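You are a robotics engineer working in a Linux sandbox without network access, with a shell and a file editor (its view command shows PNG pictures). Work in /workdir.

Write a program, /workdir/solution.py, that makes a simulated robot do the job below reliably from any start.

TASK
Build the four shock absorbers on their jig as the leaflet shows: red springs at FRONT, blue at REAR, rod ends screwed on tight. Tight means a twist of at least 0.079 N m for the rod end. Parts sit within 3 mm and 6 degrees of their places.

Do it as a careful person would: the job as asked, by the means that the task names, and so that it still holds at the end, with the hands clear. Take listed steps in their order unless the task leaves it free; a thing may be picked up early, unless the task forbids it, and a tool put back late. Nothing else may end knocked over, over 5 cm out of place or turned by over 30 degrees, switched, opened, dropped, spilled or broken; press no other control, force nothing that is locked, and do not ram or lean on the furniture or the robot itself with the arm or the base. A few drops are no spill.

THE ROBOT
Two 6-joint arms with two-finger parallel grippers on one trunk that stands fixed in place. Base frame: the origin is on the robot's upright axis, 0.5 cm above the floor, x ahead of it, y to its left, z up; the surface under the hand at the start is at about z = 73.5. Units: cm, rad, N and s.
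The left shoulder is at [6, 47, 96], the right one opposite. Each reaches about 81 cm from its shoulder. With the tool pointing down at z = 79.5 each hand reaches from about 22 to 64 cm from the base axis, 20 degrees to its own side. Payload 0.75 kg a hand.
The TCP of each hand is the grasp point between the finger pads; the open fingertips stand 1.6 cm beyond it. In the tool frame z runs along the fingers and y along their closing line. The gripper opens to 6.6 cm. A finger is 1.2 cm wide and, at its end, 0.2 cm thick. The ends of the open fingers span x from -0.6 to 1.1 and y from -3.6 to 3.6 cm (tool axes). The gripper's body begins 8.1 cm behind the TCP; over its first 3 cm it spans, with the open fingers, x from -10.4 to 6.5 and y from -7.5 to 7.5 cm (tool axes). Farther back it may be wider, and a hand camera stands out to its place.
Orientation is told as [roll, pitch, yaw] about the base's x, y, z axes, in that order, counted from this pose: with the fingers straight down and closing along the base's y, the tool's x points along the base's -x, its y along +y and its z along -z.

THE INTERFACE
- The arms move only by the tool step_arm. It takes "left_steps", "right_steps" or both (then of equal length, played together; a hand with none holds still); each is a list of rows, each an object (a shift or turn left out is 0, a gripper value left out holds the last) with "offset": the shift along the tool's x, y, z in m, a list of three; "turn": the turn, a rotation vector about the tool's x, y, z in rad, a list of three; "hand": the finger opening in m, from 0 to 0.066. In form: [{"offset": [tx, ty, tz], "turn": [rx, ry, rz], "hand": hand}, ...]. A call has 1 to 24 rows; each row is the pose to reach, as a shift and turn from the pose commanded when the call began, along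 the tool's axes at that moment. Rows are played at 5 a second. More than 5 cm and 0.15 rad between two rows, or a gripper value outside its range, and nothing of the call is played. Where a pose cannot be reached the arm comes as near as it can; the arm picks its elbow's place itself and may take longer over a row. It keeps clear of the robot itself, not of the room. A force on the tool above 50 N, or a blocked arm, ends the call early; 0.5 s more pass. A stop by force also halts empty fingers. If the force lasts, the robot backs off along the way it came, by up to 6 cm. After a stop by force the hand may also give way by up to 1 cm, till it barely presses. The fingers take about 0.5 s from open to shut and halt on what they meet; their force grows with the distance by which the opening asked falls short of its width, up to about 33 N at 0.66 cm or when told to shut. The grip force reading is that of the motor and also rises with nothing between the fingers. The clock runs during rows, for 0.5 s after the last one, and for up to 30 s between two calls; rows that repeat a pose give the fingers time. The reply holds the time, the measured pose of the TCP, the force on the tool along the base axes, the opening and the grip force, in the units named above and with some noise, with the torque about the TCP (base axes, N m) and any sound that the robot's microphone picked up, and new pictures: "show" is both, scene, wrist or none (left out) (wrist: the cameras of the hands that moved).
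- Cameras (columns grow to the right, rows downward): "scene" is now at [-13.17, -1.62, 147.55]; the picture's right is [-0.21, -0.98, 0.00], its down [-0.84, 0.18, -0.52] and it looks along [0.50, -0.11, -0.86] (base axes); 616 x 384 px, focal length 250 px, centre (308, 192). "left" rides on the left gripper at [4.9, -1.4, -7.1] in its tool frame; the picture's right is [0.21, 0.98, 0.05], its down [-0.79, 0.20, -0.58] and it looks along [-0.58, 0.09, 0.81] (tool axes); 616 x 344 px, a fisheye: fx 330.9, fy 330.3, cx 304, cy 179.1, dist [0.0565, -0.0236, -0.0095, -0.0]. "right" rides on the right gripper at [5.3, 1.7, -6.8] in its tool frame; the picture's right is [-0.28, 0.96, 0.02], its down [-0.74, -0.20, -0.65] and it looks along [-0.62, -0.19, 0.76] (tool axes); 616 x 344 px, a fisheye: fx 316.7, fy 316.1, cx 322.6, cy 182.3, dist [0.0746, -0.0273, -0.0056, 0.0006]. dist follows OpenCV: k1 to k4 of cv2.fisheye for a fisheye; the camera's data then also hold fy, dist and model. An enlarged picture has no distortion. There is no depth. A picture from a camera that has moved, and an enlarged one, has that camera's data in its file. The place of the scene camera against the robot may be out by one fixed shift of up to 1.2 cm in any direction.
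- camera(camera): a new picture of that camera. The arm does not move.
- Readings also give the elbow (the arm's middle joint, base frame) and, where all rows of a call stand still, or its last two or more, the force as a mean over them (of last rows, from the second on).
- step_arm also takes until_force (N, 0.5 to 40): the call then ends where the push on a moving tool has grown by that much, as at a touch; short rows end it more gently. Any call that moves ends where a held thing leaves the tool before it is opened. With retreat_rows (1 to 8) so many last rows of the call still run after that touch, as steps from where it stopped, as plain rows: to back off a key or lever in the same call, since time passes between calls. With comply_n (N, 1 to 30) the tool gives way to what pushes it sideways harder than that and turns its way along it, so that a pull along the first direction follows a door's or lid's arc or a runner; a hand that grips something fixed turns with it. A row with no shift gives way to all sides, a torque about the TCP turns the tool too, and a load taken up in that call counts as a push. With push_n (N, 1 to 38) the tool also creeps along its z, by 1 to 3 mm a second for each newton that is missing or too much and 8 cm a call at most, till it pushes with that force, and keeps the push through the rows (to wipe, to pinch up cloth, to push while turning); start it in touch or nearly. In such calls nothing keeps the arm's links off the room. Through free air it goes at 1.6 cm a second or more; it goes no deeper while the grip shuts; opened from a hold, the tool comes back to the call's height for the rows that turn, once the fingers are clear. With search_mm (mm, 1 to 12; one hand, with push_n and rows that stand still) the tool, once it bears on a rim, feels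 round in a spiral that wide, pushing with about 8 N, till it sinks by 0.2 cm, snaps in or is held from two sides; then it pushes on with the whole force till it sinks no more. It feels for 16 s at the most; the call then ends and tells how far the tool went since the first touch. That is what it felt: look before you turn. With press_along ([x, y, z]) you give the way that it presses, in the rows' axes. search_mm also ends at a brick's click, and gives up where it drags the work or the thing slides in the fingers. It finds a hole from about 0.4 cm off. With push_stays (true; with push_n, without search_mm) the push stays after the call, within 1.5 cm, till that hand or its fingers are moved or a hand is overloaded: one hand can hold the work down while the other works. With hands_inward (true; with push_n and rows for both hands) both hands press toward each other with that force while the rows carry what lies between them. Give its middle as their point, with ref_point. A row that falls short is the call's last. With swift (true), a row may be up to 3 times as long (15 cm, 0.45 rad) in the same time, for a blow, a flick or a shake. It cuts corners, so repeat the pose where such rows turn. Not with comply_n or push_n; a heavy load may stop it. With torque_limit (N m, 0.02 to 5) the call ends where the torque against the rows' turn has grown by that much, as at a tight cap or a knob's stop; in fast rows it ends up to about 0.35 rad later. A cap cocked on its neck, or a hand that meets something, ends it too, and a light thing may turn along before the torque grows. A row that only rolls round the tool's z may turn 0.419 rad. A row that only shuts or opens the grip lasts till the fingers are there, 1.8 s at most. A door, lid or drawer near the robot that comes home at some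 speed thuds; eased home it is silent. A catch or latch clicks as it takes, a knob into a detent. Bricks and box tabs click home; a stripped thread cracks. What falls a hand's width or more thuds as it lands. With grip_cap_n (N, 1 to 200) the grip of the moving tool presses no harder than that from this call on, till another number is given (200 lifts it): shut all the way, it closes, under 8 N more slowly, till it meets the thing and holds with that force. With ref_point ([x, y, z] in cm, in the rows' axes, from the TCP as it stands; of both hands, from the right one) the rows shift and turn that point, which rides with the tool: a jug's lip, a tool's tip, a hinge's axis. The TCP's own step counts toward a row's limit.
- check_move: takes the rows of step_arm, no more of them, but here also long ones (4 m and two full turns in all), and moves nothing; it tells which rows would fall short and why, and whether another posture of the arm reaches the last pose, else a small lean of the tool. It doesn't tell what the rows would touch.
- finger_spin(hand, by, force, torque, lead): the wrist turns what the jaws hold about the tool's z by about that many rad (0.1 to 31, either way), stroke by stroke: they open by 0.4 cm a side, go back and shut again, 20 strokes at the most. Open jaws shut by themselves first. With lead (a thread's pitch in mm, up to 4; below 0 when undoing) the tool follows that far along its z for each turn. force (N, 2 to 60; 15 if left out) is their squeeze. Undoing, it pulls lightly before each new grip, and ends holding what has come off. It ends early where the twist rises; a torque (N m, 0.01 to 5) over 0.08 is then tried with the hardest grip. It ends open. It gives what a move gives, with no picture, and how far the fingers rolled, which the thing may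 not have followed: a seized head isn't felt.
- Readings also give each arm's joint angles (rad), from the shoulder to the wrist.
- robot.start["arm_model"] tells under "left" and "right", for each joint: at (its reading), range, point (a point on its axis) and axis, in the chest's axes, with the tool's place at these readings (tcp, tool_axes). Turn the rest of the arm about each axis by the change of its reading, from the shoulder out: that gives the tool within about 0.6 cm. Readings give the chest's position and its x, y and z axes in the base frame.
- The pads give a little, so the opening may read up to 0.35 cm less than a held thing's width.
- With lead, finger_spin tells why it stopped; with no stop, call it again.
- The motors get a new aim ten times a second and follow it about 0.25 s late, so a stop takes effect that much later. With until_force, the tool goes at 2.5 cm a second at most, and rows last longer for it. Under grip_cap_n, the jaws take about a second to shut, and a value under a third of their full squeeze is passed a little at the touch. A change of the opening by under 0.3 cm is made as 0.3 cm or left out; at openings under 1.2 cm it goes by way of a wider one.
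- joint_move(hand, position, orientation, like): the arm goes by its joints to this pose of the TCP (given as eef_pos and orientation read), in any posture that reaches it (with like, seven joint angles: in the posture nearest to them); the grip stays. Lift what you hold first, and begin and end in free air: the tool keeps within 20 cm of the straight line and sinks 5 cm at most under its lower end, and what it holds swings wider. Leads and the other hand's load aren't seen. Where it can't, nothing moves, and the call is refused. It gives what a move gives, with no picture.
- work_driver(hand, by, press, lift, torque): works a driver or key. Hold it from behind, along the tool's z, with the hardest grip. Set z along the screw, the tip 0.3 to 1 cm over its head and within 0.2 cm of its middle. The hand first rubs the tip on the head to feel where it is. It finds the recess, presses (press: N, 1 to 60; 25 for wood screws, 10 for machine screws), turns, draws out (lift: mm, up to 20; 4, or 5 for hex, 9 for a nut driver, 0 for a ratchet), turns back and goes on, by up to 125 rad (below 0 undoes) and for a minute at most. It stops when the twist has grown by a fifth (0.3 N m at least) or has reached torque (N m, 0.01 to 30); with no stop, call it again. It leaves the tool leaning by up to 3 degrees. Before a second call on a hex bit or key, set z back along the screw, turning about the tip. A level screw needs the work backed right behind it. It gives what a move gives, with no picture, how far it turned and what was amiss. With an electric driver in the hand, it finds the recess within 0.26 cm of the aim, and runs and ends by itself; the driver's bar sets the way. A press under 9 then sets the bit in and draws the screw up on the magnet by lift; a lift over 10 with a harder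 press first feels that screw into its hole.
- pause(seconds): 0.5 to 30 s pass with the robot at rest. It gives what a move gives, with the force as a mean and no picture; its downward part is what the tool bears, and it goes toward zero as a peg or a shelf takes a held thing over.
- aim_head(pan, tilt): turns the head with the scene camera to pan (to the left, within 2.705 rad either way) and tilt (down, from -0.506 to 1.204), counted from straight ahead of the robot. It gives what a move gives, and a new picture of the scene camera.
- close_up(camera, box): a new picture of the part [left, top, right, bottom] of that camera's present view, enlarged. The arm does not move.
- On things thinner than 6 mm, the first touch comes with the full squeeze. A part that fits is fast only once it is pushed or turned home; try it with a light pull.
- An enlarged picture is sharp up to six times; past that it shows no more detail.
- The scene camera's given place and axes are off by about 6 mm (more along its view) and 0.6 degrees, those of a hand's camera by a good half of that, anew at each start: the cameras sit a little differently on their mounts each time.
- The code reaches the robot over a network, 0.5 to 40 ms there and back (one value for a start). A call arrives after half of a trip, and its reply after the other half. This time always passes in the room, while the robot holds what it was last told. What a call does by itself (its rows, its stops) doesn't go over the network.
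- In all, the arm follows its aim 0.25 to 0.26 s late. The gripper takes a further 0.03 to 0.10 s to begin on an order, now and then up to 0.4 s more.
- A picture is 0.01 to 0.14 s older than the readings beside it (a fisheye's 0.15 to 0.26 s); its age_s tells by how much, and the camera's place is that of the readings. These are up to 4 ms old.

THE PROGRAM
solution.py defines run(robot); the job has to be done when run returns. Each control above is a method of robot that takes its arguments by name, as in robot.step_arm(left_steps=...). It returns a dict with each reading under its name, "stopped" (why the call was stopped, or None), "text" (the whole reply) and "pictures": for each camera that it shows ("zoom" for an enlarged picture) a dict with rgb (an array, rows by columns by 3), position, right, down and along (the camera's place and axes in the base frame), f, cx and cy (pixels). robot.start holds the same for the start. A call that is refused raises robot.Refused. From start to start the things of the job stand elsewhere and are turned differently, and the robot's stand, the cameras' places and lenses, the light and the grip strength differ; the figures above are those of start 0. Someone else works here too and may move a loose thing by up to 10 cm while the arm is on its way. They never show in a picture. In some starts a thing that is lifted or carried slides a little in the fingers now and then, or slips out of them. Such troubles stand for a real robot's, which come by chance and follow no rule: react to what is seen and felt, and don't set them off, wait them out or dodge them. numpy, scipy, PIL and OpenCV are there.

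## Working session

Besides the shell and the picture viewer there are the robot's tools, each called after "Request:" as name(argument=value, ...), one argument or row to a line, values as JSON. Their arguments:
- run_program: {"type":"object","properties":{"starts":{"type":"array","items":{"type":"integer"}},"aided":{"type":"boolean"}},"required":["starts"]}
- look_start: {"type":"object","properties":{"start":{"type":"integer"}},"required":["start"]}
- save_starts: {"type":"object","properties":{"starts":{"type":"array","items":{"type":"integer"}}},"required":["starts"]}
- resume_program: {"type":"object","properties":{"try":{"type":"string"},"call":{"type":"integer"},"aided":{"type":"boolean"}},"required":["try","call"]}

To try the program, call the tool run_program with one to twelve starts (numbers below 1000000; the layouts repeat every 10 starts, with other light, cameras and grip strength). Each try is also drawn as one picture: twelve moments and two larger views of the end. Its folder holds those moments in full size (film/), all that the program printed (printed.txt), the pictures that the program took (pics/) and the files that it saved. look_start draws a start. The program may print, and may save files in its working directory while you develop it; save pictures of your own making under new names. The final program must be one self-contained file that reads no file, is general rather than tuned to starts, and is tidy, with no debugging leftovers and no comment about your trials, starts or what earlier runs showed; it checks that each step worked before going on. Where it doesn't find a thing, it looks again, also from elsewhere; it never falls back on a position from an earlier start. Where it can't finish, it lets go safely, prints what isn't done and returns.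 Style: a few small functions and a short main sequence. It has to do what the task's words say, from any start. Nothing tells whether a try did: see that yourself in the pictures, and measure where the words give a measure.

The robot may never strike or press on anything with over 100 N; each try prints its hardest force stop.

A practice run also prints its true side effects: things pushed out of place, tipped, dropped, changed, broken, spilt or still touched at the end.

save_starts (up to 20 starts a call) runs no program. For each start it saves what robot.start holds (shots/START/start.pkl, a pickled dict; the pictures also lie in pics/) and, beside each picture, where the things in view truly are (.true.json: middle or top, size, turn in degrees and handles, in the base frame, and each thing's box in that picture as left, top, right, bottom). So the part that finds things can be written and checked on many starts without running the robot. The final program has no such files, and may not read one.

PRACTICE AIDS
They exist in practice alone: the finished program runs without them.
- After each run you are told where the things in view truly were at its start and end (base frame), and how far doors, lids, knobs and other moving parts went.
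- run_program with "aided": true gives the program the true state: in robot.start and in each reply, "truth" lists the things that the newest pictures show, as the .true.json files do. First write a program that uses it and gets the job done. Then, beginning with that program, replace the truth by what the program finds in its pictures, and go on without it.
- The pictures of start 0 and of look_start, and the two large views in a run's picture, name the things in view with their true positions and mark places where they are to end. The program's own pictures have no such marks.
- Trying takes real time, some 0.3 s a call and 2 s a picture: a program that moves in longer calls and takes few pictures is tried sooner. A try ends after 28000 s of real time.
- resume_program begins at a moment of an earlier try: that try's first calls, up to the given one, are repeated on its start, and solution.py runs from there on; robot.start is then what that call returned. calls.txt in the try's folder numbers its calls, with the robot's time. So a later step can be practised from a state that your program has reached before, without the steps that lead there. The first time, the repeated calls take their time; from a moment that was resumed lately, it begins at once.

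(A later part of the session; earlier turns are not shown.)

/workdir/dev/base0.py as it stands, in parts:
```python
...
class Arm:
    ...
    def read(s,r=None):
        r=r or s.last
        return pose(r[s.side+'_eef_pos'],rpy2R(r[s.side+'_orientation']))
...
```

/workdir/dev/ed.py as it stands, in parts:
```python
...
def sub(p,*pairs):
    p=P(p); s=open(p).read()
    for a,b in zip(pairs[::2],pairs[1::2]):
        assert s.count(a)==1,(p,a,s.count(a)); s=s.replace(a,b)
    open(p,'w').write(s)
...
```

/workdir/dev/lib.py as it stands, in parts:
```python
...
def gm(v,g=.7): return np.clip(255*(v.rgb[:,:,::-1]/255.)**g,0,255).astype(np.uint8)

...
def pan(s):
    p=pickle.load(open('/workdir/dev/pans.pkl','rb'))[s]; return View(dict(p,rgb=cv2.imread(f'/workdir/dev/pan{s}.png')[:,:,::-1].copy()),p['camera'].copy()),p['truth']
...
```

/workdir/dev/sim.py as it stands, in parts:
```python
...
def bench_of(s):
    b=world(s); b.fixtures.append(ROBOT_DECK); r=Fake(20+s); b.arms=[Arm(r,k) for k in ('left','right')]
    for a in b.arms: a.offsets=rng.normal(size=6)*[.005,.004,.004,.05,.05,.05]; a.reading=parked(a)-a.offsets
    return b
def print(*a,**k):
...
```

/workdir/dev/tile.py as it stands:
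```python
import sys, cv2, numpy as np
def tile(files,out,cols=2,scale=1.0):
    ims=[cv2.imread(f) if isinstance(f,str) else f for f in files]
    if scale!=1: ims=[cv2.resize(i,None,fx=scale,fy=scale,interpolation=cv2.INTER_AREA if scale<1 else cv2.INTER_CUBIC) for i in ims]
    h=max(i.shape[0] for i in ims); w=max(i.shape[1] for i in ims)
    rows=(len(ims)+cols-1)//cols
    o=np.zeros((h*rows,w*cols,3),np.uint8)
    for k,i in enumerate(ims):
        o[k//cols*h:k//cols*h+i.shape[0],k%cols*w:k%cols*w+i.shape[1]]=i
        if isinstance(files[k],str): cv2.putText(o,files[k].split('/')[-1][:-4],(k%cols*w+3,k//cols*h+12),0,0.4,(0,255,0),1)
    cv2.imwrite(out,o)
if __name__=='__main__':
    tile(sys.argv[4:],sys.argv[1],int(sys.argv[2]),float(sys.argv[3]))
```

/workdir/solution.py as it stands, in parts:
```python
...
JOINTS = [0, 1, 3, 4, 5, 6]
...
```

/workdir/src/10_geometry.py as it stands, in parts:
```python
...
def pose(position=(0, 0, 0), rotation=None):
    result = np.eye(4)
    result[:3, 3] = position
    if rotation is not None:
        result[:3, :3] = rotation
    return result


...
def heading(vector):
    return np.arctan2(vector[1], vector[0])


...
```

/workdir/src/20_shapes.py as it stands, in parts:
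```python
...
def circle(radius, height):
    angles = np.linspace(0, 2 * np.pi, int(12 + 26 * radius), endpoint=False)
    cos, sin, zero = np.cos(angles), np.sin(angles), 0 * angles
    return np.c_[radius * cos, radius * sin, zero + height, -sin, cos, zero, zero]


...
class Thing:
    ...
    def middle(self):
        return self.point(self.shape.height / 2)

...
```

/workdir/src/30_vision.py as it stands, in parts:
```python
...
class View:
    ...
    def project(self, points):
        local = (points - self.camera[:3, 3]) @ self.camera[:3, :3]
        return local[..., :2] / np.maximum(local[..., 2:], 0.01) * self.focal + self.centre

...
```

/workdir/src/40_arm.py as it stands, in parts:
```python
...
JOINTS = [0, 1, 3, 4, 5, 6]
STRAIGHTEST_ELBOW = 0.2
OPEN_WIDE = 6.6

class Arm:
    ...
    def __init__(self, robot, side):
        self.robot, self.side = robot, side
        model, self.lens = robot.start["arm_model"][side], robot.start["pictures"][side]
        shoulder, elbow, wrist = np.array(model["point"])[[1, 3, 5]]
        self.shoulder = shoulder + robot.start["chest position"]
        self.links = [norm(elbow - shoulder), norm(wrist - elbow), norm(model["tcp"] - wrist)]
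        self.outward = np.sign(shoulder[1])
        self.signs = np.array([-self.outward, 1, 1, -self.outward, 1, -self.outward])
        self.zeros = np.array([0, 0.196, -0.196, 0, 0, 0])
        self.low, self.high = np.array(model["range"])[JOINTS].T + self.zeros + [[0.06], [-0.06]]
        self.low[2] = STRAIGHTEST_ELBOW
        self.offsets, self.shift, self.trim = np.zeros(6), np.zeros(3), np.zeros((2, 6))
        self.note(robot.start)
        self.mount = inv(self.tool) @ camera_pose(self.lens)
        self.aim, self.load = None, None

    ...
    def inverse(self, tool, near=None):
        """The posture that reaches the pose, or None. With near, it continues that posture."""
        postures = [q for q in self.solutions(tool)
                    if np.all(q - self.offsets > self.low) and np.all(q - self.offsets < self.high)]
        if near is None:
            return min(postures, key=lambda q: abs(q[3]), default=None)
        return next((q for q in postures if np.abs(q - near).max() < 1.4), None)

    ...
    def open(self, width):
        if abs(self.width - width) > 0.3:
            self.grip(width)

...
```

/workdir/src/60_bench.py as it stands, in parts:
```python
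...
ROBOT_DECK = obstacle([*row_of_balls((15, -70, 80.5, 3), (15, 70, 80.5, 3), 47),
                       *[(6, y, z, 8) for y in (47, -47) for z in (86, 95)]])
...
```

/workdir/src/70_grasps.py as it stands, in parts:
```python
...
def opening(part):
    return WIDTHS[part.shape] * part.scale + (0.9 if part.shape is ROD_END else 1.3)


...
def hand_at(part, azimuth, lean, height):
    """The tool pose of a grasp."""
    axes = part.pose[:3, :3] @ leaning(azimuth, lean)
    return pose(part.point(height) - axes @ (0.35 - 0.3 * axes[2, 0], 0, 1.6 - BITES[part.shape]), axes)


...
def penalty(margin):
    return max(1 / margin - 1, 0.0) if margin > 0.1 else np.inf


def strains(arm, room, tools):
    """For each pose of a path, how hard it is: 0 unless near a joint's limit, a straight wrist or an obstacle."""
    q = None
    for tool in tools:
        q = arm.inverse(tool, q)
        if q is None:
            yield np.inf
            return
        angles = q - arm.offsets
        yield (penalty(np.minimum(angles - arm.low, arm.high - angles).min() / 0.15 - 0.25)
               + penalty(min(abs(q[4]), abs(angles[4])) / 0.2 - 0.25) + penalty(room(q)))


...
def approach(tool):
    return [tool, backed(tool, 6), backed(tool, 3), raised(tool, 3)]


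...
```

```bash
cd /workdir; cat src/78_fitting.py src/80_job.py; cat dev/sim.py dev/t.py
```

```text
# ---------------------------------------------------------------- fitting parts

# Heights above the jig's plate: where each part's foot comes to sit, and where it has to be steered in.
ROD_TIP = 10.7
SEAT_HEIGHTS = {DAMPER: 0.1, COLLAR: 2.3, RED_SPRING: 3.2, BLUE_SPRING: 3.2, CUP: 8.7, ROD_END: 9.9}
MOUTH_HEIGHTS = {DAMPER: SOCKET_HEIGHT, COLLAR: 7.1, RED_SPRING: 7.1, BLUE_SPRING: 7.1, CUP: ROD_TIP, ROD_END: ROD_TIP}
# How far a part may be left to slide down the damper by itself.
SLIDES = dict.fromkeys(COUNTS, (0,)) | {COLLAR: (0.6, 3.2), RED_SPRING: (0, 1.5), BLUE_SPRING: (0, 1.5)}
STROKE_STEPS = 5


def seat_of(bench, shape, socket, height=None):
    place = SOCKET_PLACES[socket] + (SEAT_HEIGHTS[shape] if height is None else height) * UP
    return Thing(shape, bench.jig.pose @ pose(place * bench.scale, rot_z(np.pi / 2)), bench.scale)


def way_down(part, slide):
    """A function that gives the poses on the way to a tool pose at the seat, from the last to the first."""
    top = (SOCKET_HEIGHT if part.shape is DAMPER else ROD_TIP) + 1.5
    rises = (np.array([MOUTH_HEIGHTS[part.shape], top]) - SEAT_HEIGHTS[part.shape]) * part.scale
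    return lambda tool: [raised(tool, slide), backed(raised(tool, slide), 4), *(raised(tool, rise) for rise in rises)]


def over_stroke(costs):
    """The worst of the costs over the azimuths that a clockwise stroke passes."""
    return np.max([np.roll(costs, step, 0) for step in range(STROKE_STEPS + 1)], axis=0)


def seat_wishes(bench, shape, socket):
    """By arm and height, the cost of fitting a part to the socket in each grasp."""
    seat, wishes = seat_of(bench, shape, socket), {}
    for arm, height in itertools.product(bench.arms, PINCHES[shape]):
        room = bench.room(arm, opening(seat), bench.things())
        costs = np.min([grasp_costs(arm, room, seat, height, way_down(seat, slide)) + 0.2 * slide
                        for slide in SLIDES[shape]], axis=0)
        if shape is ROD_END:
            costs = over_stroke(costs) + (0 if height > 1 else np.inf)
        wishes[arm, height] = np.minimum(costs, np.roll(costs, 12, 0)) if shape is DAMPER else costs.min(0)
    return wishes


def plan_fit(bench, arm, socket):
    """The cost, the pose at the seat and the slide for fitting the held part."""
    shape = arm.load.shape
    seat, room = seat_of(bench, shape, socket), bench.room(arm, opening(arm.load), bench.things())
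    frames, options = [spun(seat.pose, turn) for turn in ((0, np.pi) if shape is DAMPER else AZIMUTHS)], []
    for slide in SLIDES[shape]:
        costs = np.array([strain(arm, room, way_down(seat, slide)(carrying(arm, frame))) for frame in frames])
        costs = over_stroke(costs) if shape is ROD_END else costs
        costs += sum(0.01 * np.roll(np.minimum(costs, WORST), step) for step in range(-4, 5))
        options += [(cost + 0.2 * slide, frame, slide) for cost, frame in zip(costs, frames)]
    return least(options)


def sight_mouth(bench, arm, camera, socket, mouth):
    """The held part, the mouth that it is to enter and how well they show, as one of the hand cameras sees them."""
    held, stack, hands = arm.held, bench.stacks[socket], [arm.fingers, camera.fingers]
    view = camera.look((mouth + held.point(min(held.shape.height, 3))) / 2, 3.6 if stack else 5)
    held, share = find_held(view, held, 0.3 if camera is arm else 0.8, hands + stack)
    change, radius = pose(held.middle - arm.held.middle), 0.6
    for landmark in stack[2:][-1:] + (stack or [bench.jig])[:1]:
        around = [thing.at(change @ thing.pose) for thing in stack if thing is not landmark]
        seen, shown = view.find(landmark.at(change @ landmark.pose), radius, [*hands, held, *around],
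                                sigma=[radius / 3] * 2 + [radius ** 2 / 2] + [0.002] * 3, centre=mouth)
        change, radius, share = seen.pose @ inv(landmark.pose), 0.15, min(share, shown)
    return held, apply(change, mouth), share


def find_mouth(bench, arm, socket, height):
    """The point of the socket's axis at that height, measured against the held part by both hand cameras."""
    check_grip(arm)
    rough = seat_of(bench, DAMPER, socket, height).point(0)
    weights, sums = np.eye(3) / 0.25 ** 2, (rough - arm.held.point(0)) / 0.25 ** 2
    for camera in (arm, bench.other(arm)):
        held, mouth, share = sight_mouth(bench, arm, camera, socket, rough)
        print("   ", camera.side[0], held.pose[:3, 3] - mouth, round(share, 2), np.degrees(held.pose[:2, 2]).round(), end="")  # dev
        if share > 0.3:
            ray = unit(mouth - camera.camera[:3, 3])
            across = unit(np.cross(ray, UP))
            axes = share * np.array([across / 0.01, np.cross(ray, across) / (0.06 if camera is arm else 0.02), ray / 0.12])
            weights += axes.T @ axes
            sums += axes.T @ axes @ (mouth - held.point(0))
            if camera is arm:
                arm.hold(held)
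    print("  =>", -np.linalg.solve(weights, sums), SPY.n)  # dev
    return arm.held.point(0) + np.linalg.solve(weights, sums)


def wiggle(arm, frame, radius, twist=0.0):
    """Rubs the held part round in a spiral that closes in on the pose."""
    arm.follow([carrying(arm, moved(frame, share * radius * rot_z(15 * share)[:, 0], twist * np.sin(9 * share) * UP))
                for share in np.linspace(1, 0, 20)], free=False)


def steer_in(bench, arm, socket, mouth):
    """Lowers the held part onto its mouth, lifting and aiming again until it goes in. Returns the mouth's pose."""
    shape, axes, drift = arm.load.shape, mouth[:3, :3], np.zeros(3)
    height, depth = MOUTH_HEIGHTS[shape], 0.35 if shape is ROD_END else 0.65
    for _ in range(10):
        arm.settle(carrying(arm, raised(mouth, 0.3)), 0.1, 3)
        mouth = pose(find_mouth(bench, arm, socket, height), axes)
        if norm((arm.held.pose - mouth)[:2, 3]) > 0.15:
            continue
        goal = moved(mouth, -drift - (depth + 0.2) * UP)
        arm.slide(carrying(arm, goal), 0.25, free=False)
        miss = (arm.held.pose - mouth)[:3, 3]
        print("  peck", miss)  # dev
        if miss[2] > -0.6 * depth:
            drift[:2] += 0.5 * np.clip(miss[:2], -0.15, 0.15)
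            wiggle(arm, goal, 0.25, 0.05 * (shape is DAMPER))
            print("  wiggle", (arm.held.pose - mouth)[:3, 3])  # dev
        miss = arm.held.point(0) - find_mouth(bench, arm, socket, height)
        if miss[2] < -0.6 * depth and norm(miss[:2]) < 0.3:
            return pose(arm.held.point(0) - miss, axes)
    raise Setback(f"the {shape.name} does not go in")


def bring(bench, arm, socket, seat):
    """Brings the held part over the socket and steers it in, with the other hand's camera watching from the side."""
    part, other = arm.load, bench.other(arm)
    path = way_down(part, 0)(carrying(arm, seat))
    mouth = (path[-2] @ part.pose)[:3, 3]
    bench.go(arm, raised(path[-1], 1))
    side = path[0][:3, 1] * np.sign(path[0][:3, 1] @ (other.shoulder - mouth))
    postures = [q for q in (arm.inverse(tool, arm.posture) for tool in path[-2:] + path[:2]) if q is not None]
    bench.watch(other, mouth, (heading(side), 0.3 if part.shape is DAMPER else 0.15, 22), postures + [arm.posture])
    inspect_load(arm)
    arm.slide(way_down(part, 0)(carrying(arm, seat))[-1])
    top = SOCKET_HEIGHT if part.shape is DAMPER else ROD_TIP
    tip = pose(find_mouth(bench, arm, socket, top), seat[:3, :3])
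    if MOUTH_HEIGHTS[part.shape] < top:
        arm.slide(carrying(arm, raised(tip, 0.3)))
    return steer_in(bench, arm, socket, raised(tip, (MOUTH_HEIGHTS[part.shape] - top) * bench.scale))


def seat_miss(bench, camera, socket, shape):
    """How far the part is from its seat, as the camera sees it against what it sits on."""
    stack, part = bench.stacks[socket], seat_of(bench, shape, socket)
    base, hands = (stack or [bench.jig])[0], [arm.fingers for arm in bench.arms]
    view = camera.look(seat_of(bench, DAMPER, socket).middle, 7)
    seen, _ = view.find(base, 0.8, [*hands, *stack[1:], part], sigma=[0.3] * 3 + [0.005] * 3, centre=part.middle)
    part, *stack = (thing.at(seen.pose @ inv(base.pose) @ thing.pose) for thing in (part, *stack))
    found, share = view.find(part, 0.6, [*hands, seen, *stack], sigma=[0.1] * 3 + [0.02] * 3)
    print("seat", shape.name, socket, found.middle - part.middle, round(share, 2), SPY.n)  # dev
    return found.middle - part.middle if share > 0.3 else np.full(3, np.inf)


def turn_about(arm, tool, axis, start, end, step):
    """Swings the hand clockwise round a vertical axis, between two angles counted from the tool pose."""
    angles = np.linspace(start, end, int(abs(end - start) / step) + 2)[1:]
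    arm.follow([moved(tool, turn=-angle * UP, about=axis) for angle in angles], free=False)


def fit(bench, arm, socket, seat, slide):
    """Lowers the held part into its place, or starts it on the thread, and lets go of it."""
    shape = arm.load.shape
    mouth = bring(bench, arm, socket, seat)
    goal = carrying(arm, raised(mouth, (SEAT_HEIGHTS[shape] - MOUTH_HEIGHTS[shape]) * bench.scale + slide - 0.2))
    if shape is ROD_END:
        turn_about(arm, raised(goal, 0.2), mouth[:3, 3], 0, AZIMUTHS[STROKE_STEPS], 0.12)
    else:
        arm.slide(goal, 0.5, free=False)
        print("  down", slide, (arm.tool - goal)[:3, 3])  # dev
    part = seat_of(bench, shape, socket)
    part = part.at(spun(part.pose, heading((inv(part.pose) @ leave(arm).pose)[:, 0]) * (shape is ROD_END)))
    seat_miss(bench, bench.other(arm), socket, part)
    bench.stacks[socket].append(part)


# ---------------------------------------------------------------- screwing

PITCH, THREAD_LENGTH = 0.07, 0.4
# The fingers squeeze so gently that the rod end forces them open at about three times the twist asked for.
SCREWING_SQUEEZE, TIGHT = 14, 0.079


def plan_strokes(bench, part):
    """The arm, the grasp and the angle of the longest easy strokes, up to half a turn."""
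    options = []
    for arm in bench.arms:
        room = bench.room(arm, opening(part), bench.things([part]))
        for azimuth, lean in grid(AZIMUTHS, np.arange(-0.9, 1.3, 0.3)):
            grasp = azimuth, lean, PINCHES[ROD_END][0]
            tools = (hand_at(part, azimuth - angle, *grasp[1:]) for angle in AZIMUTHS[:13])
            costs = strains(arm, room, itertools.chain([backed(hand_at(part, *grasp), 6)], tools))
            costs = np.maximum.accumulate([0, *itertools.takewhile(np.isfinite, costs)])[2:]
            options += [(cost + 4 / angle + 0.2 * abs(lean - 0.1), arm, grasp, angle)
                        for cost, angle in zip(costs, AZIMUTHS) if angle > 1.2]
    if not options:
        raise Setback("no hand has room to turn the rod end")
    return least(options)[1:]


def tighten(bench, socket):
    """Screws the rod end down stroke by stroke, until its twist is felt or forces the fingers open."""
    part = bench.stacks[socket][-1]
    arm, grasp, angle = plan_strokes(bench, part)
    bench.park(bench.other(arm))
    take(bench, arm, part.at(raised(part.pose, THREAD_LENGTH)), grasp, squeeze=SCREWING_SQUEEZE)
    start, axis, twists = hand_at(arm.held, *grasp), arm.held.middle, []
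    for turns in np.arange(0, 9, angle / (2 * np.pi)):
        tool, width = raised(start, -0.1 - min(PITCH * turns, THREAD_LENGTH)), arm.width
        turn_about(arm, tool, axis, 0, angle, 0.3)
        twists.append(arm.twist)
        print("(%.2f %.2f %.2f)" % (width, arm.width, arm.twist), end=" ")  # dev
        if arm.width > width + 0.25 or twists[-1] > np.median(twists) + 2 * TIGHT:
            break
        arm.grip(opening(part))
        turn_about(arm, tool, axis, angle, 0, 0.4)
        arm.grip(0)
        check_grip(arm)
    print("tight", np.degrees(angle), turns, SPY.n)  # dev
    leave(arm)


# ---------------------------------------------------------------- the job

def overview(bench):
    """Looks over the table with the arms out of the way."""
    for arm in bench.arms:
        bench.park(arm)
    survey(bench, bench.head.panorama(WORK_AREA))


def set_up(robot):
    arms = [Arm(robot, side) for side in ("left", "right")]
    for arm in arms:
        arm.jump(parked(arm))
    head = Head(robot)
    return Bench(arms, head, calibrate(arms, head, find_jig(head.panorama(WORK_AREA))))


def handy(bench, shape):
    """Wishes for a grasp that only has to let the part be put down, or the damper be passed on."""
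    def wish(height):
        if shape is DAMPER:
            return np.abs(LEANS - 0.8) if height > 5 else 6.0 * (LEANS < 1)
        return 3.0 * (np.abs(LEANS - 0.05) > 0.9 + 0.05 * height)
    return {(arm, height): wish(height) for arm in bench.arms for height in PINCHES[shape]}


def fetch(bench, shape, wishes):
    """Picks up the part that best meets the wishes and returns the arm. A damper's eye is hidden until then."""
    if shape is DAMPER:
        wishes = {key: wish.mean(0) for key, wish in wishes.items()}
    cost, arm, part, grasp = plan_fetch(bench, [part for part in bench.loose if part.shape is shape], wishes)
    print("fetch", shape.name, round(cost, 2))  # dev
    if arm is None:
        raise Setback(f"no {shape.name} can be picked up")
    pick(bench, arm, part, grasp)
    if shape is DAMPER:
        read_eye(bench, arm)
    return arm


def bring_forward(bench):
    """Moves the parts that the standing shock absorbers would put out of reach to free spots before the jig."""
    built = [seat_of(bench, shape, socket) for shape in (DAMPER, RED_SPRING, ROD_END) for socket in range(4)]
    for part in [part for part in bench.loose if part.shape is not DAMPER]:
        wishes = handy(bench, part.shape)
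        later, unbuilt = (plan_fetch(bench, [part], wishes, bench.things(bench.parts()) + more)[0] for more in (built, []))
        if later > unbuilt + 1.5:
            cost, arm, _, grasp = plan_fetch(bench, [part], wishes)
            print("forward", part.shape.name, part.middle, np.array([later, unbuilt, cost]))  # dev
            if cost + 1.5 < later:
                pick(bench, arm, part, grasp)
                put_down(bench, arm, plan_station(bench, arm, wishes)[1])


def get_ready(bench, shape, socket):
    """Gets a part into a hand in such a way that it can be fitted. Returns the arm and the plan."""
    wishes = seat_wishes(bench, shape, socket)
    enough = min(wish.min() for wish in wishes.values()) + 1
    onward = {key: np.minimum(wishes[key], enough + 1 + detour) for key, detour in handy(bench, shape).items()}
    for passes in range(6):
        arm = next((arm for arm in bench.arms if arm.load), None) or fetch(bench, shape, onward)
        cost, *plan = plan_fit(bench, arm, socket)
        print("  plan", arm.side, socket, round(cost, 2), round(enough, 2))  # dev
        if cost < enough + WORST * (shape is not DAMPER) + passes:
            return arm, plan
        cost, frame = (np.inf, None) if shape is DAMPER else plan_station(bench, arm, wishes)
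        if cost < enough + 2 * WORST:
            put_down(bench, arm, frame)
            continue
        cost, tool, grasp = plan_hand_over(bench, arm, onward)
        print("  hand over", round(cost, 2))  # dev
        if tool is None:
            break
        hand_over(bench, arm, tool, grasp)
    raise Setback(f"no hand gets hold of the {shape.name} so that it can be fitted")


# offline kinematic run of the planner: sim.py layout...
exec(open("/workdir/dev/lib.py").read())
import traceback
class S: n=0; clock=0
SPY=S()
def rec(*a,**k): pass
class Fake:
    class Refused(Exception): pass
    def __init__(s,k): s.start=pickle.load(open('/workdir/shots/%d/start.pkl'%k,'rb'))
def mj(s,q,h=0): SPY.clock+=1+1.5*np.abs(q-s.posture).max(); s.reading=q-s.offsets
def fo(s,tools,free=True,**o):
    for t in tools:
        q=s.inverse(t,s.posture)
        if q is None: raise Setback('cannot reach')
        s.reading=q-s.offsets
    SPY.clock+=.2*len(tools)+.9
def gr(s,w,**o): s.width=w or 1.5; SPY.clock+=1.2
Arm.move_joints=mj; Arm.follow=fo; Arm.grip=gr; Arm.rest=lambda s:None
def sight(arm,thing,*a,**k): return thing
Arm.twist=0
def inspect_load(a): pass
def seat_miss(*a): return np.zeros(3)
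def find_mouth(b,arm,socket,h): return seat_of(b,DAMPER,socket,h).pose[:3,3]
rng=np.random.default_rng(0)
def read_eye(bench,arm):
    bench.go(arm, offers(bench, arm)[0][1]); other=bench.other(arm)
    bench.watch(other, arm.held.point(1), (heading(other.shoulder - arm.held.middle), 0.0, 21), [arm.posture])
    arm.load=arm.load.at(spun(arm.load.pose,rng.uniform(0,7)))
def bench_of(s):
    b=world(s); b.fixtures.append(ROBOT_DECK); r=Fake(20+s); b.arms=[Arm(r,k) for k in ('left','right')]
    for a in b.arms: a.offsets=rng.normal(size=6)*[.005,.004,.004,.05,.05,.05]; a.reading=parked(a)-a.offsets
    return b
def print(*a,**k):
    t=' '.join(map(str,a)); w=t.split()
    if w[0]=='take': t='%s%s/%d'%(w[1][0].upper(),a[4],a[3][1])
    elif w[0] in('fetch','hand'): t=w[0][0]+w[-1]
    elif w[0]=='forward': t='fw %s%s%s'%(a[1][:4],a[2][:2].round(),a[3].round(1))
    elif w[0]=='tight': t='T%d'%round(a[1])
    elif w[0]=='plan': t='p'+w[3]
    elif w[0]=='put': t='put%s'%a[2][:2].round()
    elif w[0] in('peck','down') or t[0]=='(': return
    sys.stdout.write(t+' '); sys.stdout.flush()
if __name__=='__main__':
  for s in map(int,sys.argv[1:]):
    b=bench_of(s); t0=time.time(); SPY.clock=0; print('\n=====',s)
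    for shapes in ([DAMPER]*4,[COLLAR]*4,[RED_SPRING]*2+[BLUE_SPRING]*2,[CUP]*4,[ROD_END]*4):
        print('\n'+shapes[0].name)
        for k in ((1,0,2,3) if shapes[0] is RED_SPRING else (1,2,0,3)):
            try:
                if shapes[k] is DAMPER: bring_forward(b)
                arm,plan=get_ready(b,shapes[k],k); fit(b,arm,k,*plan)
                if shapes[k] is ROD_END: tighten(b,k)
            except Setback as e:
                print('FAIL',str(e)[:40],traceback.extract_tb(e.__traceback__)[2:][:1][0].name if len(traceback.extract_tb(e.__traceback__))>2 else '')
                for a in b.arms: a.load=None; a.reading=parked(a)-a.offsets
                b.stacks[k].append(seat_of(b,shapes[k],k))
            print('|')
        for a in b.arms: b.park(a)
    print('t',round(SPY.clock),'cpu',round(time.time()-t0))
exec(open('sim.py').read().split("def print(")[0])
for s in range(10):
    b=bench_of(s)
    for a in b.arms: a.offsets*=0
    for p in b.loose:
        if p.shape is ROD_END: continue
        w=handy(b,p.shape); w={k:0*v for k,v in w.items()}
        sets=dict(all=b.things(),noparts=b.things(b.parts()),nowall=[b.jig,b.clutter,*b.strips,ROBOT_DECK],bare=[ROBOT_DECK])
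        r=plan_fetch(b,[p],w,sets['all'])
        if r[0]>1:
            print(s,p.shape.name,p.middle[:2].round(),'d',round(min(norm((p.middle-a.shoulder)[:2]) for a in b.arms),1),'wall gap %.1f'%gap(p.balls,b.fixtures[0].balls),end=' ')
            for k,T in sets.items():
                r=plan_fetch(b,[p],w,T); print(k,'%.1f'%r[0],r[3] and '%d/%.1f'%(np.degrees(r[3][1]),r[3][2]),end='; ')
            print()
print(b.arms[0].links,b.arms[0].low,b.arms[0].high,Fake(20).start['arm_model']['left']['range'])
```

```bash
cd /workdir/dev; cat lib.py | head -80; OMP_NUM_THREADS=1 timeout 300 python3 t.py
```

```text
import glob,sys,pickle,time
for f in sorted(glob.glob('/workdir/src/[0-8]*.py')): exec(compile(open(f).read(),f,'exec'))
from tile import tile
np.set_printoptions(precision=3,suppress=True,linewidth=200)
def camT(p): return pose(p['position'],Rotation.from_matrix(np.c_[p['right'],p['down'],p['along']]).as_matrix())
def draw(v,things,others=(),gain=1.4,crop=None,k=1,col=(0,255,0)):
    im=np.clip(v.rgb[:,:,::-1]*gain,0,255).astype(np.uint8).copy()
    U=np.vstack([v.project(v.outline(t,[o for o in others if o is not t])[0]) for t in things]) if things else np.zeros((0,2))
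    if crop and len(U):
        c=np.clip((U.min(0)+U.max(0))/2,crop/2,v.size-crop/2); o=(c-crop/2).astype(int); im=im[o[1]:o[1]+crop,o[0]:o[0]+crop]; U=U-o
    if k!=1: im=cv2.resize(im,None,fx=k,fy=k,interpolation=cv2.INTER_CUBIC if k>1 else cv2.INTER_AREA); U=(U+.5)*k-.5
    im=im.copy()
    for u in U:
        if 0<=u[0]<im.shape[1]-1 and 0<=u[1]<im.shape[0]-1: im[int(u[1]+.5),int(u[0]+.5)]=col
    return im
def outline_all(v,thing):
    edges = thing.shape.edges
    points = apply(thing.pose, edges[:, :3] * thing.scale)
    tangents, radius = edges[:, 3:6] @ thing.pose[:3, :3].T, edges[:, 6:] * thing.scale
    toward = v.camera[:3, 3] - points
    toward -= tangents * np.sum(toward * tangents, 1, keepdims=True)
    ratio = np.clip(radius / norm(toward, axis=1, keepdims=True), -1, 1)
    points += radius * (np.cross(tangents, unit(toward)) * np.sqrt(1 - ratio ** 2) + unit(toward) * ratio)
    return points,tangents
def shapefit(build,g,free,obs,widths=(6,4,2.5,1.5,1,1),extra=None,sig=None,gsig=0.3):
    """obs: list of dict(v,T,s,arg,others)"""
    g=np.array(g,float); free=list(free); nf=len(free); g0=g.copy()
    for w in widths:
        A=[];b=[]
        for i,o in enumerate(obs):
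            v=o['v']; t=Thing(build(g,o.get('arg')),o['T'],o['s']); P,Tn=outline_all(v,t)
            keep=v.shows(v.project(P))&~v.hidden(P,[t,*o.get('others',())]); P=P[keep]; N=v.normals(P,Tn[keep]); U=v.project(P)
            off,st=v.crossings(U,N,int(3*w)+1); m=st*np.exp(-.5*(off/w)**2); j=m.argmax(1); k=np.arange(len(j)); d=off[k,j]; wt=np.sqrt(m[k,j]/(1+(d/(0.4*w))**2))/(0.4*w)
            sl=np.array([np.sum((v.project(P+1e-3*a)-U)*N,1) for a in np.eye(3)]).T/1e-3
            J=np.zeros((len(P),nf+6*len(obs))); J[:,nf+6*i:nf+6*i+6]=np.c_[sl,np.cross(P-o['T'][:3,3],sl)]
            for c,f in enumerate(free):
                g2=g.copy(); g2[f]+=1e-4; P2=outline_all(v,Thing(build(g2,o.get('arg')),o['T'],o['s']))[0][keep]; J[:,c]=np.sum((P2-P)*sl,1)/1e-4
            A.append(J*wt[:,None]); b.append(d*wt); o['q']=m[k,j].mean(); o['res']=np.median(abs(d[m[k,j]>.3]))
            Z=np.zeros((6,J.shape[1])); Z[:,nf+6*i:nf+6*i+6]=np.diag(1/np.array(sig or [1,1,1,.1,.1,.1])); A.append(Z); b.append(np.zeros(6))
        Z=np.zeros((nf,J.shape[1])); Z[:,:nf]=np.eye(nf)/gsig; A.append(Z); b.append((g0-g)[free]/gsig)
        x=np.linalg.lstsq(np.vstack(A),np.concatenate(b),rcond=None)[0]; g[free]+=x[:nf]
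        for i,o in enumerate(obs): o['T']=moved(o['T'],x[nf+6*i:nf+6*i+3],x[nf+6*i+3:nf+6*i+6])
    return g
def load(d=''):
    d=sorted(glob.glob('/workdir/runs/'+d+'*/log.pkl'))[-1]; return pickle.load(open(d,'rb'))
def unpack(p): return View(dict(p,rgb=cv2.imdecode(p['png'],1)),p['camera'].copy())
def gm(v,g=.7): return np.clip(255*(v.rgb[:,:,::-1]/255.)**g,0,255).astype(np.uint8)

SH={s.name:s for s in list(globals().values()) if isinstance(s,Shape)}
def ut(p): return p and Thing(SH[p[0]] if isinstance(p[0],str) else fingers_shape(p[0]),p[1].copy(),p[2])
def show(recs,out='a.png',cols=5,size=400,gain=1.4,key='found',dots=True):
    ims=[]
    for r in recs:
        v=unpack(r['view']); th=[ut(r[key])] if key in r and dots else []
        im=draw(v,th,[ut(o) for o in r.get('others',())],gain=gain,k=size/v.size.max())
        if r.get('cam',r.get('side'))!='scene': im=im[::-1,::-1].copy()
        cv2.putText(im,'%d %s %.2f'%(r['call'],r.get('cam',r.get('side',''))[:1],r.get('share',0)),(3,14),0,.5,(255,0,255),1); ims.append(im)
    tile(ims,out,cols)
def pan(s):
    p=pickle.load(open('/workdir/dev/pans.pkl','rb'))[s]; return View(dict(p,rgb=cv2.imread(f'/workdir/dev/pan{s}.png')[:,:,::-1].copy()),p['camera'].copy()),p['truth']
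import json
def pic(f):
    p=json.load(open(f[:-4]+'.json')); p['rgb']=cv2.imread(f)[:,:,::-1].copy(); return p
class Replay:
    def __init__(s,d): s.f=[f for f in sorted(glob.glob('/workdir/runs/'+d+'/pics/*.png')) if '/000_' not in f]
    def aim_head(s,**k): return {'pictures':{'scene':pic(s.f.pop(0))}}
    def close_up(s,**k): return {'pictures':{'zoom':pic(s.f.pop(0))}}
class Tape:
    """Plays a logged try back to the program."""
    class Refused(Exception): pass
    def __init__(s,prefix):
        d=sorted(glob.glob('/workdir/runs/'+prefix+'*/log.pkl'))[-1][:-8]; s.R,C=load(prefix); s.C={c[0]:c for c in C}; s.n=0
        s.f=[f for f in sorted(glob.glob(d+'/pics/*.png')) if '/000_' not in f]; s.start=pickle.load(open('/workdir/shots/%s/start.pkl'%d.split('start')[-1],'rb'))
    def __getattr__(s,name):
        def call(**k):
            s.n+=1
            if name=='close_up': return {'pictures':{'zoom':pic(s.f.pop(0))}}
            assert s.C[s.n][1]==name,(s.n,name); r=dict(s.C[s.n][3])
            if name=='aim_head': r['pictures']={'scene':pic(s.f.pop(0))}
            return r
0 red spring [66. 10.] d 70.5 wall gap 9.4 all 1.8 45/3.4; noparts 1.5 48/3.4; nowall 1.5 48/3.4; bare 1.5 63/3.4; 
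0 red spring [65.  3.] d 73.8 wall gap 9.3 all inf None; noparts inf None; nowall inf None; bare inf None; 
0 cup [63. -8.] d 69.3 wall gap 9.8 all 2.2 48/0.6; noparts 2.1 45/0.6; nowall 2.1 45/0.6; bare 2.1 45/0.6; 
1 red spring [62.  2.] d 72.4 wall gap 15.3 all 4.4 54/3.4; noparts 4.4 54/3.4; nowall 4.4 54/3.4; bare 3.8 65/3.4; 
1 cup [ 72. -21.] d 71.2 wall gap 5.4 all 5.9 51/0.6; noparts 5.9 51/0.6; nowall 5.9 51/0.6; bare 5.9 51/0.6; 
1 collar [65. -8.] d 71.0 wall gap 12.5 all 6.4 48/0.5; noparts 6.4 48/0.5; nowall 6.4 48/0.5; bare 5.0 48/0.5; 
1 collar [65.  7.] d 71.4 wall gap 12.8 all inf None; noparts 7.7 51/0.5; nowall 7.7 51/0.5; bare 7.7 51/0.5; 
3 blue spring [62.  5.] d 69.9 wall gap 10.0 all 2.2 -40/3.4; noparts 0.9 45/3.4; nowall 0.9 45/3.4; bare 0.9 63/3.4; 
3 collar [ 65. -11.] d 69.4 wall gap 6.0 all 1.6 45/0.5; noparts 1.6 45/0.5; nowall 1.6 45/0.5; bare 1.6 45/0.5; 
4 red spring [60. -0.] d 71.2 wall gap 13.1 all 1.4 54/3.4; noparts 1.4 54/3.4; nowall 1.4 54/3.4; bare 1.4 65/3.4; 
4 red spring [68. 10.] d 71.8 wall gap 5.8 all 2.3 51/3.4; noparts 2.1 65/3.4; nowall 2.1 65/3.4; bare 2.1 65/3.4; 
5 blue spring [63. -5.] d 71.1 wall gap 7.8 all 2.6 51/3.4; noparts 2.6 51/3.4; nowall 2.6 51/3.4; bare 2.4 63/3.4; 
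6 blue spring [67.  8.] d 72.3 wall gap 12.2 all inf None; noparts 11.7 60/3.4; nowall 11.7 60/3.4; bare 11.4 60/3.4; 
6 cup [62. -7.] d 69.0 wall gap 16.3 all 2.9 42/0.6; noparts 2.9 42/0.6; nowall 2.9 42/0.6; bare 1.7 45/0.6; 
6 cup [61.  6.] d 68.6 wall gap 17.7 all 9.0 42/0.6; noparts 9.0 42/0.6; nowall 9.0 42/0.6; bare 1.3 45/0.6; 
7 red spring [58. -1.] d 70.0 wall gap 14.0 all 1.1 60/3.4; noparts 1.0 63/3.4; nowall 1.0 63/3.4; bare 1.0 63/3.4; 
7 blue spring [63. -3.] d 72.0 wall gap 9.7 all 12.3 63/3.4; noparts 5.0 63/3.4; nowall 5.0 63/3.4; bare 4.8 63/3.4; 
8 blue spring [67.  2.] d 75.3 wall gap 10.0 all inf None; noparts inf None; nowall inf None; bare inf None; 
8 collar [62. -7.] d 69.2 wall gap 12.8 all 1.2 42/0.5; noparts 1.2 42/0.5; nowall 1.2 42/0.5; bare 1.1 45/0.5; 
9 red spring [72. 18.] d 71.8 wall gap 0.7 all inf None; noparts inf None; nowall 4.8 63/3.4; bare 4.8 63/3.4; 
[np.float64(30.582715706751745), np.float64(30.011471140215708), np.float64(19.971424586143073)] [-2.994 -1.559  0.2   -2.994 -1.773 -2.994] [2.994 1.358 2.851 2.994 2.139 2.994] [[-3.05433, 3.05433], [-1.81514, 1.22173], [0.0, 0.0], [0.03491, 3.10669], [-3.05433, 3.05433], [-1.8326, 2.19911], [-3.05433, 3.05433]]
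```

```bash
cd /workdir/dev; cat > t2.py <<'E'
exec(open('sim.py').read().split("def print(")[0])
b=bench_of(0)
for a in b.arms: a.offsets*=0
p=min(b.loose,key=lambda p:norm(p.middle[:2]-(65,3))); a=b.arms[0]
print(p.middle,a.shoulder,a.shift,b.table,p.pose)
az=heading(a.shoulder-p.middle)-heading(p.pose[:,0])
room=b.room(a,opening(p),[ROBOT_DECK])
for lean in np.arange(.6,1.3,.05):
    t=hand_at(p,az,lean,3.4)
    print(round(lean,2),[None if a.inverse(x) is None else (a.inverse(x)[[1,2,4]].round(2).tolist(),round(room(a.inverse(x)),1)) for x in approach(t)],np.round(list(strains(a,room,approach(t))),1))
E
timeout 100 python3 t2.py
```

```text
[65.393  3.287 76.37 ] [ 5.99 47.   96.  ] [0. 0. 0.] 73.5 [[ 1.    -0.001 -0.    65.394]
 [ 0.001  1.    -0.003  3.296]
 [ 0.     0.003  1.    73.5  ]
 [ 0.     0.     0.     1.   ]]
0.6 [None, ([1.3, 0.44, 0.81], np.float64(9.9)), None, None] [inf]
0.65 [None, ([1.24, 0.59, 0.67], np.float64(9.3)), None, None] [inf]
0.7 [None, ([1.19, 0.7, 0.55], np.float64(8.7)), ([1.34, 0.48, 0.62], np.float64(6.6)), None] [inf]
0.75 [None, ([1.16, 0.79, 0.44], np.float64(8.1)), ([1.3, 0.59, 0.5], np.float64(6.1)), None] [inf]
0.8 [None, ([1.14, 0.87, 0.33], np.float64(7.5)), ([1.27, 0.68, 0.39], np.float64(5.6)), None] [inf]
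0.85 [None, ([1.12, 0.94, 0.23], np.float64(6.9)), ([1.25, 0.76, 0.29], np.float64(5.0)), ([1.34, 0.53, 0.42], np.float64(6.0))] [inf]
0.9 [None, ([1.11, 1.0, 0.13], np.float64(6.2)), ([1.23, 0.82, 0.19], np.float64(4.5)), ([1.32, 0.6, 0.32], np.float64(5.5))] [inf]
0.95 [None, ([1.11, 1.05, 0.03], np.float64(5.5)), ([1.23, 0.87, 0.09], np.float64(4.0)), ([1.3, 0.67, 0.22], np.float64(5.1))] [inf]
1.0 [None, ([1.11, 1.1, -0.06], np.float64(4.9)), ([1.22, 0.92, 0.0], np.float64(3.4)), ([1.29, 0.72, 0.13], np.float64(4.7))] [inf]
1.05 [([1.35, 0.73, 0.01], np.float64(1.5)), ([1.11, 1.14, -0.16], np.float64(4.2)), ([1.22, 0.96, -0.09], np.float64(2.8)), ([1.29, 0.76, 0.04], np.float64(4.2))] [inf 0.9 5.1 inf]
1.1 [([1.35, 0.77, -0.08], np.float64(1.0)), ([1.12, 1.17, -0.25], np.float64(3.5)), ([1.23, 0.99, -0.17], np.float64(2.3)), ([1.28, 0.8, -0.04], np.float64(3.8))] [inf 0.  1.3 inf]
1.15 [None, ([1.13, 1.2, -0.33], np.float64(2.8)), ([1.24, 1.01, -0.26], np.float64(1.7)), ([1.29, 0.83, -0.13], np.float64(3.3))] [inf]
1.2 [None, ([1.15, 1.22, -0.42], np.float64(2.1)), ([1.25, 1.03, -0.34], np.float64(1.1)), ([1.29, 0.86, -0.21], np.float64(2.9))] [inf]
1.25 [None, ([1.17, 1.23, -0.5], np.float64(1.4)), ([1.26, 1.05, -0.42], np.float64(0.6)), ([1.3, 0.87, -0.28], np.float64(2.4))] [inf]
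```

```bash
cd /workdir/dev; cat ed.py; python3 - <<'E'
from ed import *
sub('40','''        self.low, self.high = np.array(model["range"])[JOINTS].T + self.zeros + [[0.06], [-0.06]]
''','''        self.low, self.high = np.array(model["range"])[JOINTS].T + self.zeros + np.outer([0.4, -0.4], LEEWAY)
''','''STRAIGHTEST_ELBOW = 0.2
''','''LEEWAY = np.array([0.15, 0.025, 0.15, 0.15, 0.15, 0.15])
STRAIGHTEST_ELBOW = 0.2
''')
sub('70','penalty(np.minimum(angles - arm.low, arm.high - angles).min() / 0.15 - 0.25)','penalty(np.min(np.minimum(angles - arm.low, arm.high - angles) / LEEWAY) - 0.25)')
E
OMP_NUM_THREADS=1 timeout 300 python3 t.py
```

```text
import glob
def P(p): return p if '/' in p else glob.glob('/workdir/src/%s*.py'%p)[0]
def sub(p,*pairs):
    p=P(p); s=open(p).read()
    for a,b in zip(pairs[::2],pairs[1::2]):
        assert s.count(a)==1,(p,a,s.count(a)); s=s.replace(a,b)
    open(p,'w').write(s)
def cut(p,a,b,new):
    p=P(p); s=open(p).read(); i=s.index(a); j=s.index(b,i) if b else len(s); open(p,'w').write(s[:i]+new+s[j:])
8 blue spring [67.  2.] d 75.3 wall gap 10.0 all inf None; noparts inf None; nowall inf None; bare inf None; 
9 red spring [72. 18.] d 71.8 wall gap 0.7 all inf None; noparts inf None; nowall 0.2 42/3.4; bare 0.2 42/3.4; 
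[np.float64(30.582715706751745), np.float64(30.011471140215708), np.float64(19.971424586143073)] [-2.994 -1.609  0.2   -2.994 -1.773 -2.994] [2.994 1.408 2.851 2.994 2.139 2.994] [[-3.05433, 3.05433], [-1.81514, 1.22173], [0.0, 0.0], [0.03491, 3.10669], [-3.05433, 3.05433], [-1.8326, 2.19911], [-3.05433, 3.05433]]
```

```bash
cd /workdir/dev; sed -n 80,120p lib.py; cat > t2.py <<'E'
exec(open('sim.py').read().split("def print(")[0])
b=bench_of(9); v,t=pan(9)
p=min(b.loose,key=lambda p:norm(p.middle[:2]-(72,18)))
u=v.project(p.middle).astype(int); im=gm(v)
B=b.fixtures[0].balls; B=B[B[:,2]<b.table+2]
for x in B: cv2.circle(im,tuple(v.project(np.r_[x[0]-2.5,x[1],b.table]).astype(int).tolist()),3,(0,255,0),-1)
print(p.middle,B[abs(B[:,1]-18)<12])
cv2.imwrite('a.png',im[max(u[1]-300,0):u[1]+250,max(u[0]-400,0):u[0]+500])
E
timeout 100 python3 t2.py
```

```text
            return r
        return call
def pan2(s):
    v,_=pan(s); p=pickle.load(open('/workdir/dev/pans2.pkl','rb'))[s]; v.camera[:]=p['cam']; return v,Thing(JIG,*p['jig']),p['table'],[ut(t) for t in p['things']]
def world(s):
    w=pickle.load(open('/workdir/dev/worlds.pkl','rb'))[s]; b=Bench.__new__(Bench); b.table=w['table']; b.jig=Thing(JIG,*w['jig']); b.scale=b.jig.scale; b.top=w['top']
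    b.loose=[ut(t) for t in w['loose']]; b.strips=[ut(t) for t in w['strips']]; b.fixtures=[obstacle(w['wall'])]; b.clutter=obstacle(w['clutter']); b.stacks=[[],[],[],[]]; return b
[71.557 17.8   76.124] [[69.   8.  74.2  1.8]
 [69.  10.  74.2  1.8]
 [69.  12.  74.2  1.8]
 [69.  14.  74.2  1.8]]
```

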